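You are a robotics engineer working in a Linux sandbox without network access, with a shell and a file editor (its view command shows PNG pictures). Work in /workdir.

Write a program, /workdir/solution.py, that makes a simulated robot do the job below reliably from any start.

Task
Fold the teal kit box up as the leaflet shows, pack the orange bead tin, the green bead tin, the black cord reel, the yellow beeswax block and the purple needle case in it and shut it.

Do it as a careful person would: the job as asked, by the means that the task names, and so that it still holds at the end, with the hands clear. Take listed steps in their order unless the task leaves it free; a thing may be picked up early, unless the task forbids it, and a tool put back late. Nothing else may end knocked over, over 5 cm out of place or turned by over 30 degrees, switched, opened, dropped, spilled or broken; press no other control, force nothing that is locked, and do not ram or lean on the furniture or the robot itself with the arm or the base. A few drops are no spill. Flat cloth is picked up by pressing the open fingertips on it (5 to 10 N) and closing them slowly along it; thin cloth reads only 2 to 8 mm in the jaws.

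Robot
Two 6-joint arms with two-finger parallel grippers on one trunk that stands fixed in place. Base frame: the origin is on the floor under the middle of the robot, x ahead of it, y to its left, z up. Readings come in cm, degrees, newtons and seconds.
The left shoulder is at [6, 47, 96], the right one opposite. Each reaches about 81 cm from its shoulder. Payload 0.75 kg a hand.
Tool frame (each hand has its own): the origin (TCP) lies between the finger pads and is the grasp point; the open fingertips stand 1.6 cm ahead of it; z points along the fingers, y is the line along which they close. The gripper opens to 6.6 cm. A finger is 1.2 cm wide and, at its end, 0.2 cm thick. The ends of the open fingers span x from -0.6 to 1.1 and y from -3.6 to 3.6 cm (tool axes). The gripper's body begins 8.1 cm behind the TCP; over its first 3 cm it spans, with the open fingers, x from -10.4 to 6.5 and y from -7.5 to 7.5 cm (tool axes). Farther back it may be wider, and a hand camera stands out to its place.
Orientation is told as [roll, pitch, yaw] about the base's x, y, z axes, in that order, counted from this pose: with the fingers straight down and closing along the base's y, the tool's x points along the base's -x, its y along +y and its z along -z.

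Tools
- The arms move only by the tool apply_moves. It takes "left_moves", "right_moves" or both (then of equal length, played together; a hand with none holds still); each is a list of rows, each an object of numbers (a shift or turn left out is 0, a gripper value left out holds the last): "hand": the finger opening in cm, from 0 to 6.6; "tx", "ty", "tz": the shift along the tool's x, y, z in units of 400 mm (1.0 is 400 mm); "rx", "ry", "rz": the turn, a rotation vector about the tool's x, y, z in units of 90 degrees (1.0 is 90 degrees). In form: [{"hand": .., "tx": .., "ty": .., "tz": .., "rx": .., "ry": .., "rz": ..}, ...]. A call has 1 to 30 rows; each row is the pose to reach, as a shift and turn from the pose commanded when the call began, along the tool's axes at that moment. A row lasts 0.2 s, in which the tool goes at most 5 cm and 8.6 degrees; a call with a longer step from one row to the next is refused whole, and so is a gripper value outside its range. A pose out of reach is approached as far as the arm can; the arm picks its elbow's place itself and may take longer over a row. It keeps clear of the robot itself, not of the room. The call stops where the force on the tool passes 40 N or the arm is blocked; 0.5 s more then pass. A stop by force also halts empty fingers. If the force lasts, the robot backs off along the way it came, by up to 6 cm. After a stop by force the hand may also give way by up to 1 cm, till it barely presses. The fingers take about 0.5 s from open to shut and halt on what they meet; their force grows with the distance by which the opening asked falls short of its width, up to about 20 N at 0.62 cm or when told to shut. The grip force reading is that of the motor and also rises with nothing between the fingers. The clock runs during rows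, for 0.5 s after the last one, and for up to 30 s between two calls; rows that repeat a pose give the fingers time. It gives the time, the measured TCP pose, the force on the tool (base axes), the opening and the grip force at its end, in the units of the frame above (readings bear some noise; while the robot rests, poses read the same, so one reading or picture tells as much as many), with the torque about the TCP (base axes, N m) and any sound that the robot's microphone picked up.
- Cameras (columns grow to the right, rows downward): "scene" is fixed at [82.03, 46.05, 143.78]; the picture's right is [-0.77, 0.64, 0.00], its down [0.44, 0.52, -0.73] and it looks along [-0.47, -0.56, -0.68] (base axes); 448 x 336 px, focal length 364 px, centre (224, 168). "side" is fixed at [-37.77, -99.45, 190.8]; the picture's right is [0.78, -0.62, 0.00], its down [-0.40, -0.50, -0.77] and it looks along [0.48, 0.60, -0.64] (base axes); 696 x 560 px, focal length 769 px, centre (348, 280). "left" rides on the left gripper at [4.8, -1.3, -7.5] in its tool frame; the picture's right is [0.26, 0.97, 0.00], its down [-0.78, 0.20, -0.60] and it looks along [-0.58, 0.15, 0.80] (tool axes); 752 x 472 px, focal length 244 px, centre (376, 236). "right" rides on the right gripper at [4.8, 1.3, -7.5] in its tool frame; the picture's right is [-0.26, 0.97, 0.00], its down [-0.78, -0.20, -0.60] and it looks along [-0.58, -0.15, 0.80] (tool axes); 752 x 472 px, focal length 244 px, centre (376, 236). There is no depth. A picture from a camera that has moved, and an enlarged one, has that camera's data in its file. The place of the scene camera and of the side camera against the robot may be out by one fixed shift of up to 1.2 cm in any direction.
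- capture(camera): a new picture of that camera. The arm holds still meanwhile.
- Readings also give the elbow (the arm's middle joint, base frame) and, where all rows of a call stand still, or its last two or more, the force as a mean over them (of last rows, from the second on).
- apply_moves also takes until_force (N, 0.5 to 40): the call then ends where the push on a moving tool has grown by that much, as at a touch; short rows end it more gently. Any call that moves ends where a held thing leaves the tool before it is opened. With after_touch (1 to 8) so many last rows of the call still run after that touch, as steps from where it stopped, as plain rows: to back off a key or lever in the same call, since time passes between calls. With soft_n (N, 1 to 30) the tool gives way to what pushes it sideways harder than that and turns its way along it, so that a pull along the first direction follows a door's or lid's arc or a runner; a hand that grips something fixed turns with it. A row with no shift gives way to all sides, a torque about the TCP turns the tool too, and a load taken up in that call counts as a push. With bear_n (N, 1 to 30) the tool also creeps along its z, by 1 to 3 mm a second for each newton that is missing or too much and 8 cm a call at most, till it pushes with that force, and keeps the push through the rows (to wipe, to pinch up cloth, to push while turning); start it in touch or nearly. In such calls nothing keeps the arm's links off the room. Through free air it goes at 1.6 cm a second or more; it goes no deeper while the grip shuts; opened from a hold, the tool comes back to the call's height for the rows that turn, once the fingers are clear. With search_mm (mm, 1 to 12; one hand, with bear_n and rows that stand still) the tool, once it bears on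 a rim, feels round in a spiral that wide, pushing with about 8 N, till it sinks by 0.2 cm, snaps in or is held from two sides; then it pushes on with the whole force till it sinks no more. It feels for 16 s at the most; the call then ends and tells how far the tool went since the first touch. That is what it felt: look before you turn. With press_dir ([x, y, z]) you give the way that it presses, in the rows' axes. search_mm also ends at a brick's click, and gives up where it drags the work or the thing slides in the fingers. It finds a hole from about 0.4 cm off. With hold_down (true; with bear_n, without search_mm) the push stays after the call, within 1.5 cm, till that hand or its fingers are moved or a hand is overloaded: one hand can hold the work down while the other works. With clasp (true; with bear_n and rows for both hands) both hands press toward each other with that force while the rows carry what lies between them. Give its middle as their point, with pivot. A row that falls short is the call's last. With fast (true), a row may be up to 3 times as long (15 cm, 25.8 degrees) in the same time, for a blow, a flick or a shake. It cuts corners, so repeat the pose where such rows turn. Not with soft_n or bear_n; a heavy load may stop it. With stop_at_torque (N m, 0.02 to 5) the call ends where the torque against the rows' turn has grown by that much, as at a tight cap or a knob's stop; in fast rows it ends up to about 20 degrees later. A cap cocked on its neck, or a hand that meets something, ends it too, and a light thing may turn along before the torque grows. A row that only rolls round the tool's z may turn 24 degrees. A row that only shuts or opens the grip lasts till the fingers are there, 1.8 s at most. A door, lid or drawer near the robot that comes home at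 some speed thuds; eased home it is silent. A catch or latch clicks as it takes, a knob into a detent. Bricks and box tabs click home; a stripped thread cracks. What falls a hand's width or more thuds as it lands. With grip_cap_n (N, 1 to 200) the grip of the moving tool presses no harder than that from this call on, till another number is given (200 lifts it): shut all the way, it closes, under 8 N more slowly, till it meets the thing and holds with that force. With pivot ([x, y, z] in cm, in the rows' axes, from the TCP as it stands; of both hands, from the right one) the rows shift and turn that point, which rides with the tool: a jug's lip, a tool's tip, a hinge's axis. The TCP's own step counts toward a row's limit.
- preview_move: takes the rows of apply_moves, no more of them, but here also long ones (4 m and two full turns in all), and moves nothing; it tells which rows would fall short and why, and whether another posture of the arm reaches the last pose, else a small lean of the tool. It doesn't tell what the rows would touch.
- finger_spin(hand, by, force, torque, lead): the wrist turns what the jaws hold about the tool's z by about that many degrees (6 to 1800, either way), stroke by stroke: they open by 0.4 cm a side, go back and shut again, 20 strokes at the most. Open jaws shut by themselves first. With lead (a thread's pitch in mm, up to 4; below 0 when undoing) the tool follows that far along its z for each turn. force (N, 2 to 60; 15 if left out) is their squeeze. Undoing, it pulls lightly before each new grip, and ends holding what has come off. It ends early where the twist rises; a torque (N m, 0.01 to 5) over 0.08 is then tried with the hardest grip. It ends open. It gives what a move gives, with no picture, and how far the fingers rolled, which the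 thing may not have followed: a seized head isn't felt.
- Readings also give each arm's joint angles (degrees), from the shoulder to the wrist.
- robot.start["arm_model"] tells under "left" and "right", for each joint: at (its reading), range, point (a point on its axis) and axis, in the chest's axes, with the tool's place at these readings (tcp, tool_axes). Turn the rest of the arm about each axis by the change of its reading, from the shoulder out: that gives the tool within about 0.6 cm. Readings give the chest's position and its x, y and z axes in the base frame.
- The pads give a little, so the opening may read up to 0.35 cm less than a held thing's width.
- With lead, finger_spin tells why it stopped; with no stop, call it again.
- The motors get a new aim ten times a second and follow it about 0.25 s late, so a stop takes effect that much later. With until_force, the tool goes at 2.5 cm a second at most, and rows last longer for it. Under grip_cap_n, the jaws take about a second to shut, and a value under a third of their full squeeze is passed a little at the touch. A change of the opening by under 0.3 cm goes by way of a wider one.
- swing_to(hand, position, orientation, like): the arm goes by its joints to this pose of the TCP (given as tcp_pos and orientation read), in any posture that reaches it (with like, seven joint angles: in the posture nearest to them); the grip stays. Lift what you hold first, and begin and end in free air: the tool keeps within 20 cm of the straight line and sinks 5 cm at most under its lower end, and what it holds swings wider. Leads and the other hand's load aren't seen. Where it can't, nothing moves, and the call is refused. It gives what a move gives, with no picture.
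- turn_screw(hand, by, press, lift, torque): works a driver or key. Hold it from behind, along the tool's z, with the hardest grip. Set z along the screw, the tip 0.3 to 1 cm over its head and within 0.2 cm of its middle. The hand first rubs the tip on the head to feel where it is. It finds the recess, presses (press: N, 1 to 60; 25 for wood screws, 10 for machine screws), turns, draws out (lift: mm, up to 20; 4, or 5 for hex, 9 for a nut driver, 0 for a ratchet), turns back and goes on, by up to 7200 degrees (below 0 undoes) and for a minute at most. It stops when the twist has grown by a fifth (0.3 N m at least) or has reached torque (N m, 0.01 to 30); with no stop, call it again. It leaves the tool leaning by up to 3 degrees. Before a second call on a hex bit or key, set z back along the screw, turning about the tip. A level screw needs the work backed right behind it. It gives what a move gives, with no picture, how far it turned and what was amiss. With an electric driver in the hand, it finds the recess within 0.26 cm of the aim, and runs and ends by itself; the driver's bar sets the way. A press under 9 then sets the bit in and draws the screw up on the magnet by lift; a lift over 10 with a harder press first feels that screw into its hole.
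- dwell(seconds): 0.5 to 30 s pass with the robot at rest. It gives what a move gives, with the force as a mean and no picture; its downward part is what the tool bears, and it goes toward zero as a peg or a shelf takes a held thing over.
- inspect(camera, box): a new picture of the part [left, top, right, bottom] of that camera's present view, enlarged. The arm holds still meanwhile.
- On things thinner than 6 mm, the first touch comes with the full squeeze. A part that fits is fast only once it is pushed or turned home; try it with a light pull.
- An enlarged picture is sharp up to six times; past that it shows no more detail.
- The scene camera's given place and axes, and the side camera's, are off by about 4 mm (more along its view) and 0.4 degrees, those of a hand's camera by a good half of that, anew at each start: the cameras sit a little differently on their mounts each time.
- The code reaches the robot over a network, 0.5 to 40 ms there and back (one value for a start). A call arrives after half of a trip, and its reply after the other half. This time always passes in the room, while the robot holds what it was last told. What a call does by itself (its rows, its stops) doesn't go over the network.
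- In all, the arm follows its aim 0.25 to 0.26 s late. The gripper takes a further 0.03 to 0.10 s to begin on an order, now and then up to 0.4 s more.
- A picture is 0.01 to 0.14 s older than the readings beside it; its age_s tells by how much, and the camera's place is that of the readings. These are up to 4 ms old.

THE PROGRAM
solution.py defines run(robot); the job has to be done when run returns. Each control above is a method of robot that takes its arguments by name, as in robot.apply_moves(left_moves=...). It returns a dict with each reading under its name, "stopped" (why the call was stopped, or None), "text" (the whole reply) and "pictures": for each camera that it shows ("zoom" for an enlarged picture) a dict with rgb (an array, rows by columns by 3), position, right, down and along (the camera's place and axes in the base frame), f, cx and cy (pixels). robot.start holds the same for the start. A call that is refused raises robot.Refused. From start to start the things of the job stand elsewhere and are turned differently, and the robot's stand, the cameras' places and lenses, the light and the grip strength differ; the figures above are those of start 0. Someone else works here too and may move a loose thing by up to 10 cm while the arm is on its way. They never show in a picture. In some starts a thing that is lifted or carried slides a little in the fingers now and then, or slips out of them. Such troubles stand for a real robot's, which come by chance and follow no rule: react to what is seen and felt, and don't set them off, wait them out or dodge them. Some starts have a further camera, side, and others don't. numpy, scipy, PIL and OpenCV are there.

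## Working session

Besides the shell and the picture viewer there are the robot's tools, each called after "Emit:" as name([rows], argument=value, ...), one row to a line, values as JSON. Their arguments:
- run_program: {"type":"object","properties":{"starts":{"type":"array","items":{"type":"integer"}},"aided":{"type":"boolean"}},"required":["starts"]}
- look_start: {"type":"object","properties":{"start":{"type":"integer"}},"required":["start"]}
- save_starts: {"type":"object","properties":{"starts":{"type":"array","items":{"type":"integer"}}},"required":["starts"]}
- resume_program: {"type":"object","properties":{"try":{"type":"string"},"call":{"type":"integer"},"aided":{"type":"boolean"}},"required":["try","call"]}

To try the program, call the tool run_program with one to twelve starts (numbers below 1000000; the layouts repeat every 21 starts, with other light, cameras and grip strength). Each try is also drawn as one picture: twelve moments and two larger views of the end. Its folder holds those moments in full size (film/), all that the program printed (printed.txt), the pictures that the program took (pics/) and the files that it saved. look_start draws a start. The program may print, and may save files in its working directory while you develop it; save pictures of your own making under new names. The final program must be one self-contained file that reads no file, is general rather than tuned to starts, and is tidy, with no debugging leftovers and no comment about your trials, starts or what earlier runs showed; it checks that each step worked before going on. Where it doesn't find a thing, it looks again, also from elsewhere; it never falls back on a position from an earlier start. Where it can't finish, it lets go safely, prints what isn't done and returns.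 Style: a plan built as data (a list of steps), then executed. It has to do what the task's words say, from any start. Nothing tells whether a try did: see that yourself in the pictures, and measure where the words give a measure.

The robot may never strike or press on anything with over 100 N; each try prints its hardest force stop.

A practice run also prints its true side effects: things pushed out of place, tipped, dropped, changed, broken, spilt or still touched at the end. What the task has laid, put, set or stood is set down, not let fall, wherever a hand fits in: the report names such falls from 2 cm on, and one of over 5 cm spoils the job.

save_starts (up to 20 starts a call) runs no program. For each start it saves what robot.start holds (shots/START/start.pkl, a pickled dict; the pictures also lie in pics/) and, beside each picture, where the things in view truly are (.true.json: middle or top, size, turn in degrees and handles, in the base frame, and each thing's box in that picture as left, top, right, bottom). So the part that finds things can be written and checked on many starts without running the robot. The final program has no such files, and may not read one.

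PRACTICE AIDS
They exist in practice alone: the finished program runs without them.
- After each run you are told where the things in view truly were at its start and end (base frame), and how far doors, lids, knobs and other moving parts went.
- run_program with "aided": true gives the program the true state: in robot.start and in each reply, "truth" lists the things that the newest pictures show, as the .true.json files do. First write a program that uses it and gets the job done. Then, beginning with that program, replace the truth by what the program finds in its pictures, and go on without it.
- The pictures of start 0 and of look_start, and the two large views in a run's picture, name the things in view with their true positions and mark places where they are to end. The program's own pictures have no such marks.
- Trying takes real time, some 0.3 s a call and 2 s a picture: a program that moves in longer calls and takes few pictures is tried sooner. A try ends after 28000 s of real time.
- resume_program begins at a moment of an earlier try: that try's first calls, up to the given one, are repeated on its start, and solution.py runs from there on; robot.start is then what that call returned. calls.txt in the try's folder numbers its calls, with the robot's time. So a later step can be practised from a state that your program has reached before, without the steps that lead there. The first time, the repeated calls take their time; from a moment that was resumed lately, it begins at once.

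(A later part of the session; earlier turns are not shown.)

```bash
cd /workdir; ls; wc -l src/*; cat /tmp/ck.sh; cat src/d_tasks.py
```

```text
__pycache__
dev
lg.sh
mk.py
mk.sh
pics
runs
sec.sh
shots
solution.py
src
start0
   349 src/a_core.py
   336 src/b_box.py
   242 src/c_room.py
   550 src/d_tasks.py
   547 src/e_job.py
  2024 total
for s in 0 1 2 3 4 9; do ls runs/083_start$s/ck_*.pkl | sort -t_ -k3 -n | head -1; done


# ---------------------------------------------------------------- the tasks

class Section:
    """The upright plane across a crease; a spot in it is (outward from the crease, above the table).

    At a positive tilt the hand leans inward and its outer finger is the higher one.
    `flip` is 1 or -1 and tells which way round the hand is turned.
    """

    def __init__(self, box, at, out, flip):
        self.box, self.origin, self.out, self.flip = box, box.at(*at), box.axes @ [*out, 0], flip

    def middle(self, spot, tilt, grip=None, press=0, offset=0):
        rot = turn(np.cross(self.out, UP) * tilt) @ aim_tool(-UP, -self.out * self.flip)
        return Way(self.origin + self.out * spot[0] + UP * spot[1], rot, TIPS + Y * self.flip * offset, grip, -UP * press)

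    def inner(self, spot, tilt, width, press=0):
        return self.middle(spot, tilt, width, press, width / 2)

    def outer(self, spot, tilt, width, press=0):
        return self.middle(spot, tilt, width, press, -width / 2)

    def astride(self, inner, outer, press=0):
        line = np.subtract(outer, inner)
        return self.middle(inner + line / 2, bearing(line), norm(line), press)

    def tips(self, arm):
        """Where the inner and the outer fingertip really are."""
        points = [arm.where(TIPS + Y * self.flip * side * arm.width / 2).point for side in (1, -1)]
        return (np.array(points) - self.origin) @ np.column_stack([self.out, UP])


def along_card(*links, face=CARD / 2):
    """The spot on the card's outer face at the end of (length, angle) links from a crease."""
    spot, direction = np.array([0, CARD / 2]), 0
    for length, angle in links:
        direction += angle
        spot = spot + length * heading(direction)
    return spot + face * heading(direction - 90)


UPRIGHT, LOCKED = 80, {'front wall': 89.5, 'wall top': 83, 'inner wall': 96}  # only the tabs keep the wall upright


def sprung_back(peak):
    """The angle at which a crease comes to rest after it was bent this far."""
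    return 0.58 * (peak - 13)


class Task:
    """Something to be done to the box, attempted until `done` holds for what the cameras show.

    `course` gives, for each arm, the waypoints that decide where the box has to stand,
    and `outcome` the angles that the creases should have afterwards. Things in its way
    are put `ASIDE` so far from the middle of the workplace.
    """
    choices, outcome, tries = (1, -1), {}, 4
    KEEP_FREE, ASIDE = np.zeros((0, 3)), 43

    def course(self, box, choice):
        return {}


class Fold(Task):
    """Turns a panel up and well past its goal, so that it springs back to it.

    That takes up to three goes: cracking the flat crease, turning the panel over in a pinch,
    and pressing it down farther than a pinching hand can lean.
    """
    tries, SPAN, STEEP, PINCHED = 10, 6.3, 42, 132

    def __init__(self, name, at, out, length, peak, least):
        self.name, self.at, self.out, self.length = name, at, out, length
        self.peak, self.least, self.dwell = peak, least, 0
        self.outcome = {name: sprung_back(peak)}

    def angle(self, box):
        return sum(box[name] for name in self.outcome)

    def done(self, job):
        return self.angle(job.box) >= self.least

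    def course(self, box, flip):
        section, length, pinched = Section(box, self.at, self.out, flip), self.length, min(self.peak, self.PINCHED)
        return {'left': [section.outer((length + 1, 8), -4, self.SPAN), section.outer((length + 1, 0.3), -22, 4),
                         section.outer((length + 0.5, 0), -4, self.SPAN), section.inner((length - self.SPAN, CARD), self.STEEP, 5.6),
                         section.outer(along_card((length - 1.6, pinched)), pinched - 90, 0.3),
                         *[section.inner((-4.8, CARD), self.STEEP, 2.5)] * (self.peak > pinched)]}

    def attempt(self, job, flip):
        section, angle = Section(job.box, self.at, self.out, flip), self.angle(job.box)
        if angle < 17:
            self.crack(job, section, angle)
            return {self.name: 27}
        if angle < 55 or self.peak <= self.PINCHED:
            peak = self.turn_over(job, section, angle)
        else:
            peak = self.press_over(job, section, angle)
        if peak == self.peak:
            self.least, self.dwell = self.least - 2, min(30, self.dwell + 10)
        return {self.name: sprung_back(peak)}

    def crack(self, job, section, angle):
        """The inner finger holds the card down; the outer one bears on the edge and levers it up."""
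        arm, span = job.left, self.SPAN
        edge = along_card((self.length, angle))[0]
        reach, tilt = edge + 0.6, -2.4
        job.travel(arm, section.outer((reach, 8), -4.5, span))
        arm.move(section.outer((reach, 1), -4.5, span))
        arm.move(section.outer((reach, 0.15), -4.5, span), step=0.4, hold=1)
        arm.bear(section.outer((reach, 0), -4.5, span), press=2, hold=2)
        for nudge in (1.2, 0.5, 0.5, 0.5):
            if section.tips(arm)[1, 0] < edge:
                break
            arm.bear(*[section.outer((reach - nudge * t, 0), -4.5, span) for t in (0.3, 0.6, 1)], press=2, hold=2)
            reach -= nudge
        pin = (reach - span, CARD)
        arm.bear(section.outer((reach, 0), -3.4, span), section.inner(pin, tilt, span), press=10, hold=1)
        for steepest in (14, self.STEEP) if angle < 6 else (self.STEEP,):
            for _ in range(3):
                arm.bear(section.inner(pin, tilt, span), press=20, hold=3)
                step = np.diff(section.tips(arm)[:, 1])[0] + CARD - 0.02
                if abs(step) < 0.05:
                    break
                tilt -= np.clip(np.degrees(step / span), -1, 1)
            arm.bear(section.inner(pin, tilt, span).opened(edge - 0.45), press=20, hold=5, grip_cap_n=12)
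            job.note('shut', section.tips(arm))
            behind = span - self.length
            arm.bear(*[section.inner((pin[0], CARD + 0.2 * sin(max(t, 0))), t,
                                     behind * cos(t) + np.sqrt(self.length ** 2 - (behind * sin(t)) ** 2)).opened(None)
                       for t in (*(tilt + np.arange(0.7, 3, 0.7)), *np.arange(2, steepest + 2.5, 2.5))], press=20, hold=4)
            job.note('tilt', section.tips(arm))
            pin = (section.tips(arm)[0, 0], CARD)
            if steepest < self.STEEP:
                arm.bear(section.inner(pin, steepest, WIDE), section.inner(pin, tilt + 1, WIDE), press=20, hold=1)
                span = WIDE
        arm.bear(arm.way.opened(None), press=5, hold=3)
        arm.bear(*[section.inner(pin, self.STEEP, width) for width in np.linspace(arm.width, WIDE, 6)], press=5)
        arm.rise(9)

    def turn_over(self, job, section, angle):
        """Scoops up the raised edge, pinches the panel, turns it and eases it back."""
        arm, edge, peak = job.left, along_card((self.length, angle)), min(self.peak, self.PINCHED)
        first = np.clip(angle + 35, 68, 90)
        low, tilt = max(0.3, edge[1] - 1.9 * sin(first)), first - 90
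        hold_at = self.length - (edge[1] - low) / sin(first)
        scoop = (edge[0] - (edge[1] - low) / np.tan(np.radians(first - 5)) - 0.2, low)

        def pinched(at_angle, force):
            return section.outer(along_card((hold_at, at_angle)), at_angle - 90, 0.3, force).opened(0)

        job.travel(arm, section.outer(edge + (1.5, 6), tilt, 4))
        arm.move(section.outer((edge[0] + 1.2, edge[1] + 3), tilt, 4), section.outer((edge[0] + 1, low + 1.2), tilt, 4))
        arm.move(section.outer((edge[0] + 0.6, low), tilt, 4), section.outer(scoop, tilt, 4), step=0.4, hold=1)
        job.note('scoop', section.tips(arm))
        arm.move(*[section.outer(scoop, tilt, width) for width in (3.1, 2.2, 1.4)],
                 section.outer(np.add(scoop, (0, 0.2)), tilt, 1).opened(0), hold=1, grip_cap_n=200)
        job.note('grip', section.tips(arm))
        arm.move(*[pinched(a, 3) for a in np.linspace(first, peak, 9)], hold=1)
        job.note('turned', section.tips(arm))
        if self.dwell and peak == self.peak:
            arm.wait(self.dwell)
        arm.move(*[pinched(a, 1) for a in np.linspace(peak, sprung_back(peak) + 8, 8)])
        arm.move(pinched(sprung_back(peak) + 8, 0).opened(4.5), hold=1)
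        arm.rise(9)
        return peak

    def press_over(self, job, section, angle):
        """The inner finger holds the card down far behind the crease; the outer one closes on the panel."""
        arm, edge, peak = job.left, along_card((self.length, angle)), self.peak
        pin = (max(edge[0] + 0.3 - WIDE, -5), CARD)
        angles = np.linspace(angle, peak, 80)
        edges = np.array([along_card((self.length, a)) for a in angles]) - pin
        up_pad = np.interp(angles, [angle, angle + 30], [edges[0, 1], 1.2])
        tilts = np.minimum(self.STEEP, bearing(edges.T) - np.degrees(np.arcsin(up_pad / norm(edges, axis=1))))
        by_pad = np.sum(edges.T * (heading(tilts) - 0.087 * heading(tilts + 90)), 0)
        by_tip = np.sum(edges.T * heading(angles - 90), 0) / np.maximum(0.5, cos(angles - 90 - tilts))
        widths = np.where(angles > tilts + 85, np.maximum(by_pad, by_tip), by_pad)
        rows = np.cumsum(np.maximum(abs(np.gradient(tilts)) / 2.5, abs(np.gradient(widths)) / 0.2))
        picks, narrowest = np.searchsorted(rows, np.arange(rows[-1], 0, -1)[::-1]), widths[-1] - 0.3
        grips = narrowest + np.floor(np.maximum(0, widths - 0.7 - narrowest) / 0.32) * 0.32

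        above = section.outer((edge[0] + 0.6, 8), 0, WIDE)
        job.travel(arm, above)
        arm.move(above, section.outer((edge[0] + 0.6, 1.5), 0, WIDE))
        arm.move(section.inner((pin[0], 0.45), 0, WIDE), step=0.5, hold=1)
        arm.bear(section.inner(pin, 0, WIDE), press=18, hold=3)
        arm.bear(section.inner(pin, 0, widths[0]).opened(grips[0]), press=18, hold=1, grip_cap_n=18)
        job.note('shut', section.tips(arm))
        arm.bear(*[section.inner((pin[0], CARD + 0.2 * sin(tilts[i])), tilts[i], widths[i]).opened(grips[i]) for i in picks],
                 press=18, hold=4)
        job.note('stroke', widths[-1], section.tips(arm))
        if self.dwell:
            arm.wait(self.dwell)
        pin = (section.tips(arm)[0, 0], CARD)
        arm.bear(arm.way.opened(None), press=10, hold=2)
        arm.bear(*[section.inner(pin, tilts[-1], width) for width in np.arange(WIDE, arm.width, -0.6)[::-1]],
                 section.inner(pin, 12, WIDE), press=10, hold=1)
        arm.rise(9)
        return peak


class WallTop(Fold):
    """Cracks the crease above the front wall, so that a fingertip fits under the inner wall."""

    def __init__(self):
        super().__init__('wall top', (0, -10.7), (0, -1), 4.8, 50, 16)
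        self.outcome = {'wall top': 20, 'inner wall': 0}

    def attempt(self, job, flip):
        angle = self.angle(job.box)
        self.crack(job, Section(job.box, self.at, self.out, flip), angle)
        return {'wall top': 10 + angle, 'inner wall': 0}


class Ear(Task):
    """One fingertip stands on the base like a compass's point; the other sweeps the ear in."""
    tries, PIVOT = 7, (1.7, -4.0)
    SWEEP = densify([(136, 6.6, -16, 9), (105, 6.6, -16, 9), (80, 6.6, 3, 10), (76, 6.2, 6, 10), (66, 5.0, 13, 9),
                     (56, 3.7, 16, 9), (43, 2.0, 18, 8), (27, 0.6, 20, -4)], (5.1, 0.48, 5, 4.1))

    def __init__(self, side, end, least, dwell):
        self.name, self.least, self.dwell = f'{side} {end} ear', least, dwell
        self.corner = np.array([-1 if side == 'left' else 1, -1 if end == 'front' else 1])
        self.outcome = {self.name: least + 3}

    def done(self, job):
        return job.box[self.name] >= self.least

    def ways(self, box, flip):
        inward, onward = box.axes @ X * -self.corner[0], box.axes @ Y * self.corner[1]
        pivot = box.at(*self.corner * (8.65, 6.1)) + inward * self.PIVOT[0] + onward * self.PIVOT[1]
        ways = []
        for angle, width, lean, tilt in self.SWEEP:
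            out, ahead = inward * cos(angle) + onward * sin(angle), inward * sin(angle) - onward * cos(angle)
            rot = turn(np.cross(out, UP) * tilt) @ turn(np.cross(UP, ahead) * lean) @ aim_tool(-UP, -out * flip)
            ways.append(Way(pivot + UP * (0.3 + 0.6 * abs(sin(lean))), rot, TIPS + Y * flip * width / 2, width))
        return ways

    def course(self, box, flip):
        ways = self.ways(box, flip)
        return {'left': [ways[0].shifted(UP * 8), *ways[::6], ways[-1]]}

    def attempt(self, job, flip):
        arm, ways = job.left, self.ways(job.box, flip)
        begin = 0 if job.box[self.name] < 15 else min(10, int(job.box[self.name] / 9))
        job.travel(arm, ways[begin].shifted(UP * 8))
        arm.move(ways[begin].shifted(UP * 1.5))
        arm.move(ways[begin], step=0.6, hold=1)
        arm.bear(ways[begin], press=20, hold=3)
        job.note('down', arm.where(ways[begin].tip).point - ways[begin].point)
        arm.bear(*ways[begin + 1:], press=20, hold=2)
        job.note('swept')
        if self.dwell:
            arm.wait(self.dwell)
        arm.bear(*ways[:14:-1], press=14)
        arm.rise(9)
        self.least, self.dwell = self.least - 1.5, min(30, self.dwell + 12)
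        return self.outcome


class SteadiedTask(Task):
    """Work for the left hand at a crease, while the right hand holds the box down from the other end."""

    def hold(self, box):
        along = box.axes @ [0, sin(self.SLANT), -cos(self.SLANT)]
        rot = max((aim_tool(along, box.axes @ X * flip) for flip in (1, -1)), key=lambda rot: rot[2, 0])
        return Way(box.at(*self.HOLD_AT), rot, TIPS - X * 0.6, 3.5)

    def section(self, box, flip):
        return Section(box, self.CREASE, (0, np.sign(self.CREASE[1])), flip)

    def course(self, box, flip):
        hold = self.hold(box)
        return {'right': [hold.shifted(UP * 4 - 3 * hold.rot[:, 2]), hold], 'left': self.left_course(self.section(box, flip))}

    def attempt(self, job, flip):
        arm, hold = job.right, self.hold(job.box)
        job.travel(arm, hold.shifted(UP * 4 - 3 * hold.rot[:, 2]))
        for _ in range(3):
            arm.settle(hold.shifted(UP * 0.8), within=0.08, tries=4)
            arm.move(hold.pushing(-UP * self.PRESS), hold=2)
            job.note('hold', arm.where(hold.tip).point - hold.point, arm.load)
            if arm.where(hold.tip).point[2] > hold.point[2] - 0.8:
                break
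            arm.move(hold.shifted(UP * 0.8))
            hold = hold.shifted(job.box.axes @ Y * 0.45)
        expected = self.work(job, self.section(job.box, flip))
        self.leave(job)
        return expected or self.outcome

    @staticmethod
    def leave(job, distance=3):
        """Takes the right hand off the box, if it is still there."""
        hold = job.right.way
        if hold.force.any():
            hold = hold.pushing(ZERO)
            job.right.move(hold.shifted(UP * 1.2), hold.shifted(UP * 3 - distance * hold.rot[:, 2]), step=4)


class RollOver(SteadiedTask):
    """Pushes the front wall upright, rolls the inner wall over the ears and squeezes its tabs into their slots."""
    name, outcome, tries = 'inner wall', LOCKED, 7
    CREASE, HOLD_AT, SLANT, PRESS = (0, -6.4), (0, 3.4, CARD), -38, 17
    HINGE, LEAN, DEPTH = np.array([-0.45, 4.75]), -52, 0.6

    def done(self, job):
        return job.box['front wall'] > UPRIGHT

    def left_course(self, section):
        return [*self.sweep(section, 0, 20)[::3], section.outer((0, 3.4), self.LEAN, WIDE),
                *[section.outer((0, height), 0, 3) for height in (self.DEPTH, 10)]]

    def sweep(self, section, wall, top):
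        """Waypoints on which the inner fingertip gets under the inner wall and takes the front wall up by it."""
        edge = along_card((4.3, wall), (5.1, top))
        low = max(0.6, edge[1] - 2.6)
        ways = [section.inner((edge[0] + shift, low + rise), -43, 0.4) for shift, rise in ((2.4, 7), (2, 1.5), (1.5, 0), (-1.2, 0))]
        for angle in np.linspace(wall + 4, 90, 12):
            way = section.inner(along_card((4.3, angle), (3.4, top + 16)), np.interp(angle, [0, 40], [-43, self.LEAN]),
                                np.interp(angle, [50, 90], [0.4, 4.2]))
            ways.append(way.pushing(3 * (UP * cos(angle + top + 16) - section.out * sin(angle + top + 16))))
        return ways

    def shove(self, section, wall):
        """Waypoints on which the outer fingertip pushes a half-raised front wall upright."""
        spot, fingers = along_card((3.4, wall)), heading(90 + self.LEAN)
        return [*[section.outer(spot + shift, self.LEAN, WIDE) for shift in ((1.2, 0) + 6 * fingers, (1.2, 0))],
                *[section.outer(along_card((3.4, angle)), self.LEAN, WIDE).pushing(-section.out * (angle - 30) / 15)
                  for angle in np.linspace(wall, 90, 9)]]

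    def rolling(self, section, direction, press):
        """The outer fingertip is on the front wall, the inner one on the inner wall, which points in a direction."""
        inner = self.HINGE + 3 * heading(direction)
        outer = np.array([0.05, np.interp(direction, [160, 195, 235], [3.3, 2.2, 1.7])])
        return section.inner(inner, min(-8, bearing(outer - inner)), norm(outer - inner), press)

    def work(self, job, section):
        arm, press, wall, top = job.left, 3, job.box['front wall'], job.box['wall top'] + job.box['inner wall']
        ways = self.shove(section, wall) if wall > 36 and top > 58 else self.sweep(section, wall, min(top, 70))
        job.travel(arm, ways[0], alone=False)
        arm.move(*ways[1:4], step=1, hold=1)
        job.note('under', section.tips(arm))
        arm.move(*ways[4:8], step=1, hold=1)
        job.note('lifted', section.tips(arm))
        arm.move(*ways[8:], step=1, hold=2)
        job.note('upright', section.tips(arm))
        arm.move(self.rolling(section, 160, 3).pushing(-section.out * 3 - UP * 3), step=0.5, angle=4, hold=1)
        for _ in range(14):
            direction = bearing(section.tips(arm)[0] - self.HINGE) % 360
            job.note('roll', direction, press, section.tips(arm))
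            if direction > 225:
                break
            arm.move(self.rolling(section, direction + 13, press), step=0.5, angle=4, hold=1)
            press = min(20, press + 3 * (bearing(section.tips(arm)[0] - self.HINGE) % 360 < direction + 8))
        return self.lock(job, section)

    def lock(self, job, section):
        """Rocks the squeezing hand, which lifts the tabs over the base till they drop into their slots."""
        arm = job.left
        arm.heard.clear()

        def clicks():
            return ' '.join(arm.heard).count('click')

        def squeezing(tilt, press, pull=0):
            way = section.outer((0.05, self.DEPTH), tilt, max(0.8, arm.width - 0.4)).opened(0)
            return way.pushing(section.out * pull - UP * press)

        arm.settle(section.outer((0.05, self.DEPTH), -5, 2.55, 4), within=0.3, tries=1, grip_cap_n=200)
        job.note('narrow', section.tips(arm))
        arm.move(squeezing(0, 2), hold=3)
        job.note('squeeze', section.tips(arm))
        for count in range(12):
            if clicks() > 1:
                break
            if arm.width > 1.1:
                arm.move(squeezing(-19, 3, min(7, 3 + count)), angle=4, hold=3 + count, grip_cap_n=200)
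                job.note('lift', section.tips(arm))
                arm.move(squeezing(0, 3, min(7, 3 + count)), angle=4, hold=2)
            else:
                arm.move(squeezing(-3, 0), hold=3, grip_cap_n=7)
                job.note('ease', section.tips(arm))
                arm.move(squeezing(3, 8), angle=2, hold=3)
            job.note('rock', section.tips(arm))
        arm.move(section.middle((-0.45, self.DEPTH + 0.4), 0, 4), hold=1, grip_cap_n=200)
        arm.rise(12)
        return self.outcome if clicks() else {'front wall': 52, 'wall top': 50, 'inner wall': 40}


class BackTask(SteadiedTask):
    CREASE, HOLD_AT, SLANT, PRESS = (-2.5, 6.4), (5.6, -5.95, 4.5), 54, 12


class RaiseBack(BackTask):
    """Lifts the lid by its flap till the back wall stands upright, and eases it back.

    No thing may lie behind the lid by then, as it would have to be carried high over it.
    """
    name, outcome = 'back wall', {'back wall': 46, 'lid': 3}
    KEEP_FREE, ASIDE = grid_points((-39, 10), (27, 21), 3, 0).reshape(-1, 3), 0

    def done(self, job):
        return job.box['back wall'] >= 35

    @staticmethod
    def flap(section, lift, direction, at, grip=None):
        return section.middle(along_card((16.15, lift), (at, direction - lift), face=0), direction - 90, grip)

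    def left_course(self, section):
        return [self.flap(section, *pose) for pose in ((0, 58, 8), (0, 58, 1.9), (46, 98, 1.9), (100, 140, 1.9))]

    def work(self, job, section):
        arm, box = job.left, job.box
        lift = bearing(along_card((4.35, box['back wall']), (11.8, box['lid'])))
        direction = max(58, box['back wall'] + box['lid'] + box['flap'])
        job.travel(arm, self.flap(section, lift, direction, 8).shifted(UP * 2), alone=False)
        arm.move(self.flap(section, lift, direction, 5.5, 3), self.flap(section, lift, direction, 1.9, 3), hold=1)
        arm.move(self.flap(section, lift, direction, 1.9, 0), hold=2)
        job.note('grip', section.tips(arm))
        arm.move(*[self.flap(section, *pose, 1.9) for pose in np.linspace((lift, direction), (100, 140), 20)], hold=6)
        job.note('raised', section.tips(arm))
        arm.move(*[self.flap(section, *pose, 1.9) for pose in np.linspace((100, 140), (48, 101), 10)])
        arm.move(self.flap(section, 48, 101, 1.9, 4), hold=1)
        arm.move(self.flap(section, 48, 101, 8, WIDE))


class Shut(BackTask):
    """Pushes the lid over from behind, pinches the flap in under it, leads it down into the box and presses it home.

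    The flap is bent in while the lid stands steep, as the back wall would give way to that later.
    """
    name, outcome = 'lid', {'back wall': 89, 'lid': 93, 'flap': 86}
    ON_LID, ON_FLAP, BENT, STEEP = 2.6, 2.3, 118, 118
    HOME = (((-11.9, 5.15), (-9.1, 6.0)), ((-12.8, 5.3), (-9.15, 5.4)), ((-12.9, 5.4), (-9.2, 4.6)))

    def done(self, job):
        return job.box['back wall'] > 78 and job.box['back wall'] + job.box['lid'] > 174 and job.box['flap'] > 60

    def spots(self, box, direction, flap):
        """The fingertips' spots on the flap and on the lid, and their crease, with the lid pushed round to a direction."""
        wall, lid = box['back wall'], box['lid']
        wall = min(90, wall + (direction - wall - lid) * 1.15 / (1 + 0.7 * (18 + lid) / (18 + wall)))
        links = (4.35, wall), (11.8, direction - wall)
        return along_card(*links, (self.ON_FLAP, flap)), along_card(*links, (-self.ON_LID, 0)), along_card(*links)

    def behind(self, section, direction, width=WIDE):
        inner, outer, crease = self.spots(section.box, direction, max(35, section.box['flap']))
        tilt = np.interp(direction, [80, 105], [0, max(-48, bearing(outer - inner) - 8)])
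        return section.outer(outer if direction > 90 else crease - (0, self.ON_LID), tilt, width)

    def pinch(self, section, direction, flap=BENT):
        way = section.astride(*self.spots(section.box, direction, flap)[:2], press=1.5)
        return way.opened(way.grip - np.interp(flap, [55, 105], [0, 0.25]))

    def left_course(self, section):
        return [self.behind(section, 46).shifted(UP * 9), *[self.behind(section, angle) for angle in (46, 80, 105, self.STEEP)],
                *[self.pinch(section, angle) for angle in (self.STEEP, 144, 168)], section.astride(*self.HOME[-1])]

    def bend_flap(self, job, section, direction):
        """Gets the flap and the lid between the fingertips, bent so far that they don't slip out."""
        arm, first = job.left, self.behind(section, direction)
        for count in range(3):
            arm.settle(first, within=0.15, tries=2)
            job.note('over', section.tips(arm))
            ways = [self.pinch(section, direction, flap) for flap in np.linspace(section.box['flap'], self.BENT, 200)]
            ways = [min(ways, key=lambda way: abs(way.grip - grip)) for grip in np.arange(ways[-1].grip, ways[0].grip, 0.34)[::-1]]
            arm.move(self.behind(section, direction, ways[0].grip + 0.7), hold=1)
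            for way in ways:
                arm.move(way.shifted(-UP * 0.2 * count), hold=1)
                job.note('bend', section.tips(arm))
            if arm.squeeze > 2.5:
                return
        raise Trouble('the flap slips from the fingers')

    def lead(self, job, section, first, last):
        arm = job.left
        arm.settle(*[self.pinch(section, angle).opened(None) for angle in np.linspace(first, last, 7)], within=0.25, tries=1)
        job.note('lead', last, section.tips(arm))
        if arm.squeeze < 1.5 or norm(arm.where().point - arm.way.point) > 1:
            raise Trouble("the lid doesn't follow the fingers")

    def work(self, job, section):
        arm, first = job.left, job.box['back wall'] + job.box['lid']
        steep, start = max(self.STEEP, first + 8), self.behind(section, first).shifted(section.out * 1.4)
        job.travel(arm, start.shifted(-10 * start.rot[:, 2]), alone=False)
        arm.move(start, *[self.behind(section, angle) for angle in np.linspace(first, steep, 20)])
        self.bend_flap(job, section, steep)
        self.lead(job, section, steep, 132)
        self.lead(job, section, 132, 144)
        self.leave(job, 13)
        self.lead(job, section, 144, 158)
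        self.lead(job, section, 158, 168)
        for spots in self.HOME:
            arm.settle(section.astride(*spots, press=4), within=0.25, tries=1)
            job.note('home', section.tips(arm))
        arm.move(arm.way.shifted(-UP * 0.4).pushing(-UP * 11), hold=2)
        arm.wait(8)
        job.note('pressed', section.tips(arm))
        arm.move(arm.way.shifted(UP * 1.5).pushing(ZERO), hold=1)
        arm.rise(18)


class Pack(Task):
    """Puts a thing in its slot, by way of a nearer spot on the table if need be."""
    tries = 7

    def __init__(self, thing):
        self.thing, self.name = thing, thing.name

    def done(self, job):
        return job.inside(self.thing)

    def attempt(self, job, _):
        x, y, angle = self.thing.slot
        slots = np.array([(*job.box.at(x, y)[:2], job.box.place[2] + angle + half, 0) for half in (0, 180)])
        if not job.transfer(self.thing, slots, CARD):
            spots = job.free_spots(self.thing, job.box.points(FACES))
            spots[:, 3] += norm(spots[:, :2] - (33, job.box.place[1] - 4), axis=1) / 2
            if not job.transfer(self.thing, spots, 0):
                raise Trouble(f'no hand can take the {self.name}')
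        return {}


def side_panel(side):
    sign = -1 if side == 'left' else 1
    return Fold(f'{side} side', (8.65 * sign, 0), (sign, 0), 4.35, 152, 83)


def wing(side):
    sign = -1 if side == 'left' else 1
    return Fold(f'{side} wing', (8.2 * sign, 18), (sign, 0), 3.55, 159, 87)


def make_plan():
    """The leaflet's steps and the packing; within a step the order is free."""
    sides = ('left', 'right')
    return [
        ('raise the sides', [side_panel(side) for side in sides]),
        ('turn the ears in', [Ear(side, 'front', 73, 0) for side in sides] + [Ear(side, 'back', 84, 12) for side in sides]),
        ('crease the wall top', [WallTop()]),
        ('raise the front wall and roll the inner wall over', [RollOver()]),
        ('turn the wings and the flap in', [wing(side) for side in sides]
         + [Fold('flap', (0, 22.55), (0, 1), 3.6, 110, 48)]),
        ('raise the back wall', [RaiseBack()]),
        *[(f'pack the {thing.name}', [Pack(thing)]) for thing in THINGS],
        ('shut the lid', [Shut()]),
    ]
```

```bash
cd /workdir; cat src/a_core.py
```

```text
"""Folds a flat mailer box, packs five things in it and shuts it.

The left hand folds; the right hand steadies the box and fetches far things. A model of the
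box (its place and the angle of every crease) is fitted to the hand cameras' pictures after
each step, and a step is repeated until the model shows that it is done.
Lengths are in cm, angles in degrees (joint angles in radians), forces in newtons.
"""
import re
from typing import NamedTuple

import cv2
import numpy as np
from scipy import ndimage, sparse
from scipy.sparse import csgraph
from scipy.spatial import KDTree
from scipy.spatial.transform import Rotation

# ---------------------------------------------------------------- geometry

TABLE = 74.0
CARD = 0.28
X, Y, UP = np.eye(3)
ZERO = np.zeros(3)
norm = np.linalg.norm


class Trouble(Exception):
    """A step can't be carried out as things stand."""


def sin(angle):
    return np.sin(np.radians(angle))


def cos(angle):
    return np.cos(np.radians(angle))


def heading(angle):
    return np.array([cos(angle), sin(angle)])


def bearing(vector):
    return np.degrees(np.arctan2(vector[1], vector[0]))


def wrap(angle, half=180.0):
    return (angle + half) % (2 * half) - half


def turn(vector):
    """Rotation matrices of rotation vectors in degrees."""
    return Rotation.from_rotvec(np.radians(vector)).as_matrix()


def turn_between(first, second):
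    """The rotation vector, in the first frame's axes, that leads to the second."""
    return np.degrees(Rotation.from_matrix(first.T @ second).as_rotvec())


def aim_tool(along, closing):
    """Tool axes with the fingers along one direction, closing along another."""
    z = along / norm(along)
    y = closing - z * (closing @ z)
    y = y / norm(y)
    return np.column_stack([np.cross(y, z), y, z])


def level(angle):
    return np.array([cos(angle), sin(angle), 0])


def on_table(place, height=0.0):
    return np.array([place[0], place[1], TABLE + height])


def densify(table, steps):
    """Rows between those of a table, so that no column changes by more than its step."""
    table, rows = np.array(table, float), []
    for first, last in zip(table, table[1:]):
        count = int(np.ceil(max(abs(last - first) / steps)))
        rows += list(np.linspace(first, last, count + 1)[:-1])
    return rows + [table[-1]]


# ---------------------------------------------------------------- the arms

SHOULDER = {'left': np.array([6.0, 47, 96]), 'right': np.array([6.0, -47, 96])}
UPPER_ARM = np.array([5.955, 0, 30])
FOREARM = 30.0
HAND = 19.97
FLANGE = np.array([[0, 0, 1.0], [0, 1, 0], [-1, 0, 0]])
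FINGERS_DOWN = np.diag([-1.0, 1, -1])
JOINT_LOW = np.radians([-172, -101, 5, -172, 12, -172])
JOINT_HIGH = np.radians([172, 68, 175, 172, 124, 172])
JOINT_STIFFNESS = np.array([80, 160, 240, 60, 200, 10.0])
JOINT_FRICTION = np.radians([0.27, 0.79, 0.44, 0.13, 0.1, 0.32])
JOINT_SAG = np.radians([0, 0.17, 0.18, 1.1, 0.3, 0])
TIP = 1.69
TIPS = UP * TIP
WIDE = 6.6


def forward(side, q):
    """TCP, tool axes, and a point and the direction of each joint's axis."""
    frames = [np.eye(3)]
    for axis, angle in zip((UP, Y, Y, X, Y, X), np.degrees(q) - [0, 0, 90, 0, 0, 0]):
        frames.append(frames[-1] @ turn(axis * angle))
    shoulder = SHOULDER[side]
    elbow = shoulder + frames[2] @ UPPER_ARM
    wrist = elbow + frames[3][:, 0] * FOREARM
    axes = np.array([frame[:, i] for frame, i in zip(frames, (2, 1, 1, 0, 1, 0))])
    points = np.array([shoulder, shoulder, elbow, wrist, wrist, wrist])
    return wrist + frames[6][:, 0] * HAND, frames[6] @ FLANGE, points, axes


def inverse(side, tcp, rot):
    """Joint angles and the wrist's distance from the shoulder, for one pose or many."""
    w = tcp - rot[..., 2] * HAND - SHOULDER[side]
    upper, slant = norm(UPPER_ARM), np.arctan2(UPPER_ARM[0], UPPER_ARM[2])
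    stretch = norm(w, axis=-1)
    d = np.clip(stretch, 5, upper + FOREARM - 0.01)
    waist = np.arctan2(w[..., 1], w[..., 0])
    lift = (np.arctan2(norm(w[..., :2], axis=-1), w[..., 2]) - slant
            - np.arccos((upper ** 2 + d ** 2 - FOREARM ** 2) / (2 * upper * d)))
    elbow = np.pi + slant - np.arccos((upper ** 2 + FOREARM ** 2 - d ** 2) / (2 * upper * FOREARM))
    forearm = Rotation.from_euler('ZY', np.stack([waist, lift + elbow - np.pi / 2], -1)).as_matrix()
    m = np.swapaxes(forearm, -1, -2) @ rot @ FLANGE.T
    return np.stack([waist, lift, elbow, np.arctan2(m[..., 1, 0], -m[..., 2, 0]),
                     np.arccos(np.clip(m[..., 0, 0], -1, 1)),
                     np.arctan2(m[..., 0, 1], m[..., 0, 2])], -1), stretch


class Way(NamedTuple):
    """A waypoint: the point `tip` of the tool is at `point` and pushes with `force`."""
    point: np.ndarray
    rot: np.ndarray
    tip: np.ndarray = TIPS
    grip: float = None
    force: np.ndarray = ZERO

    @property
    def tcp(self):
        return self.point - self.rot @ self.tip

    def shifted(self, by):
        return self._replace(point=self.point + by)

    def pushing(self, force):
        return self._replace(force=force)

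    def opened(self, grip):
        return self._replace(grip=grip)

    def placed(self, place):
        """This waypoint when what it belongs to is moved from the origin to (x, y, yaw)."""
        axes = turn(UP * place[2])
        return self._replace(point=axes @ self.point + [place[0], place[1], 0], rot=axes @ self.rot)


def between(first, last, step, angle):
    """Evenly spaced waypoints that lead from one to another."""
    start = first.tcp + first.rot @ last.tip
    spin = turn_between(first.rot, last.rot)
    count = int(np.ceil(max(norm(last.point - start) / step, norm(spin) / angle,
                            norm(last.force - first.force) / 6, 0.5)))
    return [Way(start + (last.point - start) * t, first.rot @ turn(spin * t), last.tip, last.grip,
                first.force + (last.force - first.force) * t)
            for t in np.arange(1, count + 1) / count]


class Arm:
    """One arm, driven in true coordinates: zero errors, sag, friction and give are allowed for."""

    def __init__(self, robot, side):
        self.robot, self.side, self.reply = robot, side, robot.start
        self.signs = np.array([-1, 1, 1, -1, 1, -1]) if side == 'left' else np.ones(6)
        self.errors = np.zeros(12)  # six joint zeros, then the camera's shift and turn
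        self.heard, self.grip, self.other = [], WIDE, None
        tcp, rot = self.read_pose()
        picture = robot.start['pictures'][side]
        self.mount = rot.T @ (picture['position'] - tcp), rot.T @ camera_axes(picture)
        self.take_stock()

    def read_pose(self):
        angles = self.reply[self.side + '_orientation']
        rot = Rotation.from_euler('xyz', angles, degrees=True).as_matrix() @ FINGERS_DOWN
        return np.array(self.reply[self.side + '_tcp_pos']), rot

    @property
    def joints(self):
        return inverse(self.side, *self.read_pose())[0] + self.errors[:6]

    @property
    def width(self):
        return self.reply[self.side + '_gripper_width']

    @property
    def squeeze(self):
        return self.reply[self.side + '_gripper_force']

    @property
    def load(self):
        return self.reply[self.side + '_contact_force'][2]

    def where(self, tip=TIPS):
        """The waypoint at which the tool really is."""
        tcp, rot = forward(self.side, self.joints)[:2]
        return Way(tcp + rot @ tip, rot, tip)

    def take_stock(self):
        """Starts anew from the measured pose, as the robot does after a stop."""
        self.way, self.goal, self.sent = self.where(), self.joints, Way(*self.read_pose(), ZERO)
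        self.sliding, self.trim = np.zeros(6), np.zeros(6)

    def command(self, way, follow=True):
        """The pose to order so that the tool comes to rest at this waypoint."""
        q = inverse(self.side, way.tcp, way.rot)[0] + self.trim
        _, rot, points, axes = forward(self.side, q)
        torque = np.sum(axes * np.cross(way.point - points, way.force), 1) / 100
        if follow:
            self.sliding = np.clip(self.sliding + wrap(np.degrees(q - self.goal)) / 0.15, -1, 1)
            if norm(way.force) > 1:
                self.sliding[1:3] = np.clip(torque[1:3] / 0.6, -1, 1)
        self.goal = q
        masses = ((0.8, (points[1] + points[2]) / 2, 2), (0.7, 0.45 * points[2] + 0.55 * points[3], 3),
                  (0.75, points[3] + rot @ [-1, 0, 7], 6))
        weight = sum(mass * np.sum(axes * np.cross(centre - points, -UP), 1) * (np.arange(6) < carriers)
                     for mass, centre, carriers in masses) * 0.0981
        order = (q - self.errors[:6] + JOINT_FRICTION * self.sliding - JOINT_SAG * weight
                 + torque / JOINT_STIFFNESS)
        return Way(*forward(self.side, order)[:2], ZERO, way.grip)

    def call(self, name, **arguments):
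        self.reply = getattr(self.robot, name)(**arguments)
        self.heard.append(str(self.reply.get('heard')))
        return self.reply['stopped']

    def swing(self, way):
        """Goes by the joints to a waypoint in free air."""
        self.goal, self.trim = self.joints, np.zeros(6)
        order = self.command(way)
        angles = Rotation.from_matrix(order.rot @ FINGERS_DOWN).as_euler('xyz', degrees=True)
        like = np.degrees(np.insert(self.goal * self.signs, 2, 0))
        try:
            stopped = self.call('swing_to', hand=self.side, position=order.point.tolist(),
                                orientation=angles.tolist(), like=like.tolist())
        except self.robot.Refused as refusal:
            self.take_stock()
            raise Trouble(f'the {self.side} arm finds no way: {refusal}')
        self.way, self.sent = way, order
        if stopped:
            self.take_stock()
            raise Trouble(stopped)

    def send(self, orders, **options):
        """Plays ordered poses as rows; a stop because the jaws lost touch is no mishap."""
        steps, last = [], self.sent
        for order in orders:
            steps += between(last, order, 4.7, 8.2)
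            last = order
        while steps:
            rows, batch, steps = [], steps[:30], steps[30:]
            for order in batch:
                shift = self.sent.rot.T @ (order.point - self.sent.point) / 40
                spin = turn_between(self.sent.rot, order.rot) / 90
                rows.append(dict(zip(('tx', 'ty', 'tz', 'rx', 'ry', 'rz'), map(float, (*shift, *spin)))))
                if order.grip is not None and abs(order.grip - self.grip) > 0.3 * (0 < order.grip < WIDE):
                    self.grip = rows[-1]['hand'] = float(np.clip(order.grip, 0, WIDE))
            if 'bear_n' in options:
                options.update(press_dir=(self.sent.rot.T @ -UP).tolist(), hold_down=True)
            stopped = self.call('apply_moves', **{self.side + '_moves': rows}, **options)
            self.sent = batch[-1]
            if stopped:
                row, load = re.search(r'row (\d+)', stopped), self.other.load
                self.grip, self.other.reply = np.inf, self.reply
                if not (row and 'held thing' in stopped):
                    self.take_stock()
                    self.other.take_stock()
                    raise Trouble(stopped)
                self.other.press_again(load)
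                self.sent, rest = Way(*self.read_pose(), ZERO), batch[int(row[1]) - 1:] + steps
                if 'bear_n' in options:
                    rest = [order.shifted(UP * (self.sent.point - rest[0].point)[2]) for order in rest + rest[-1:] * 3]
                steps = between(self.sent, rest[0], 4.7, 8.2) + rest[1:]

    def press_again(self, load):
        """Takes up its push again after a stop of the other arm has ended it."""
        self.sent = Way(*self.read_pose(), ZERO)
        for count in range(2 * (norm(self.way.force) > 1)):
            if count and self.load > load - 3:
                break
            self.sent = self.sent.shifted(UP * count * min(1.5, (load - self.load) / 7))
            self.send([self.command(self.way, False)] * 2)

    def spread(self, ways, step, angle):
        path = []
        for way in ways:
            path += between(path[-1] if path else self.way, way, step, angle)
        return path

    def move(self, *ways, hold=0, step=2.5, angle=6, **options):
        """Follows waypoints in straight lines and stays for `hold` more rows."""
        path = self.spread(ways, step, angle)
        orders = [self.command(way) for way in path]
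        self.way = path[-1]
        self.send(orders + orders[-1:] * hold, **options)

    def bear(self, *ways, press, pull=ZERO, hold=0, **options):
        """Follows waypoints while the robot keeps the tool pressed down with a set force."""
        before, force = self.way.force, pull - UP * press
        path = self.spread([way.pushing(before) for way in ways], 3, 6)
        path += path[-1:] * hold
        orders = []
        for i, way in enumerate(path):
            plain = self.command(way, False)
            order = self.command(way.pushing(before + (force - before) * min(1, (i + 1) / min(3, len(path)))), False)
            orders.append(order.shifted(UP * (plain.point - order.point + (plain.rot - order.rot) @ way.tip)[2]))
        self.send(orders, bear_n=press, **options)
        last = path[-1]
        self.way = last.shifted(UP * (self.where(last.tip).point - last.point)[2]).pushing(force)
        self.sent = self.command(self.way)

    def settle(self, *ways, within=0.1, tries=3, **options):
        """Moves to a waypoint, then corrects what the readings show to be left over."""
        self.move(*ways, hold=1, **options)
        way = self.way
        for _ in range(tries):
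            if norm(way.point - self.where(way.tip).point) < within:
                break
            left_over = inverse(self.side, way.tcp, way.rot)[0] - self.joints
            self.trim = np.clip(self.trim + 0.8 * left_over, -0.05, 0.05)
            self.move(way, hold=1)

    def rise(self, height):
        """Lets go, lifts the fingertips to this height over the table and opens the hand."""
        way = self.way.pushing(ZERO).opened(min(WIDE, self.width + 0.9))
        lift = max(0, TABLE + height - way.point[2])
        self.move(way, way.shifted(UP * lift * 0.7), way.shifted(UP * lift).opened(WIDE),
                  step=3, hold=1, grip_cap_n=200)

    def wait(self, seconds):
        self.call('dwell', seconds=seconds)


def camera_axes(picture):
    axes = np.column_stack([picture['right'], picture['down'], picture['along']])
    return Rotation.from_matrix(axes).as_matrix()
```

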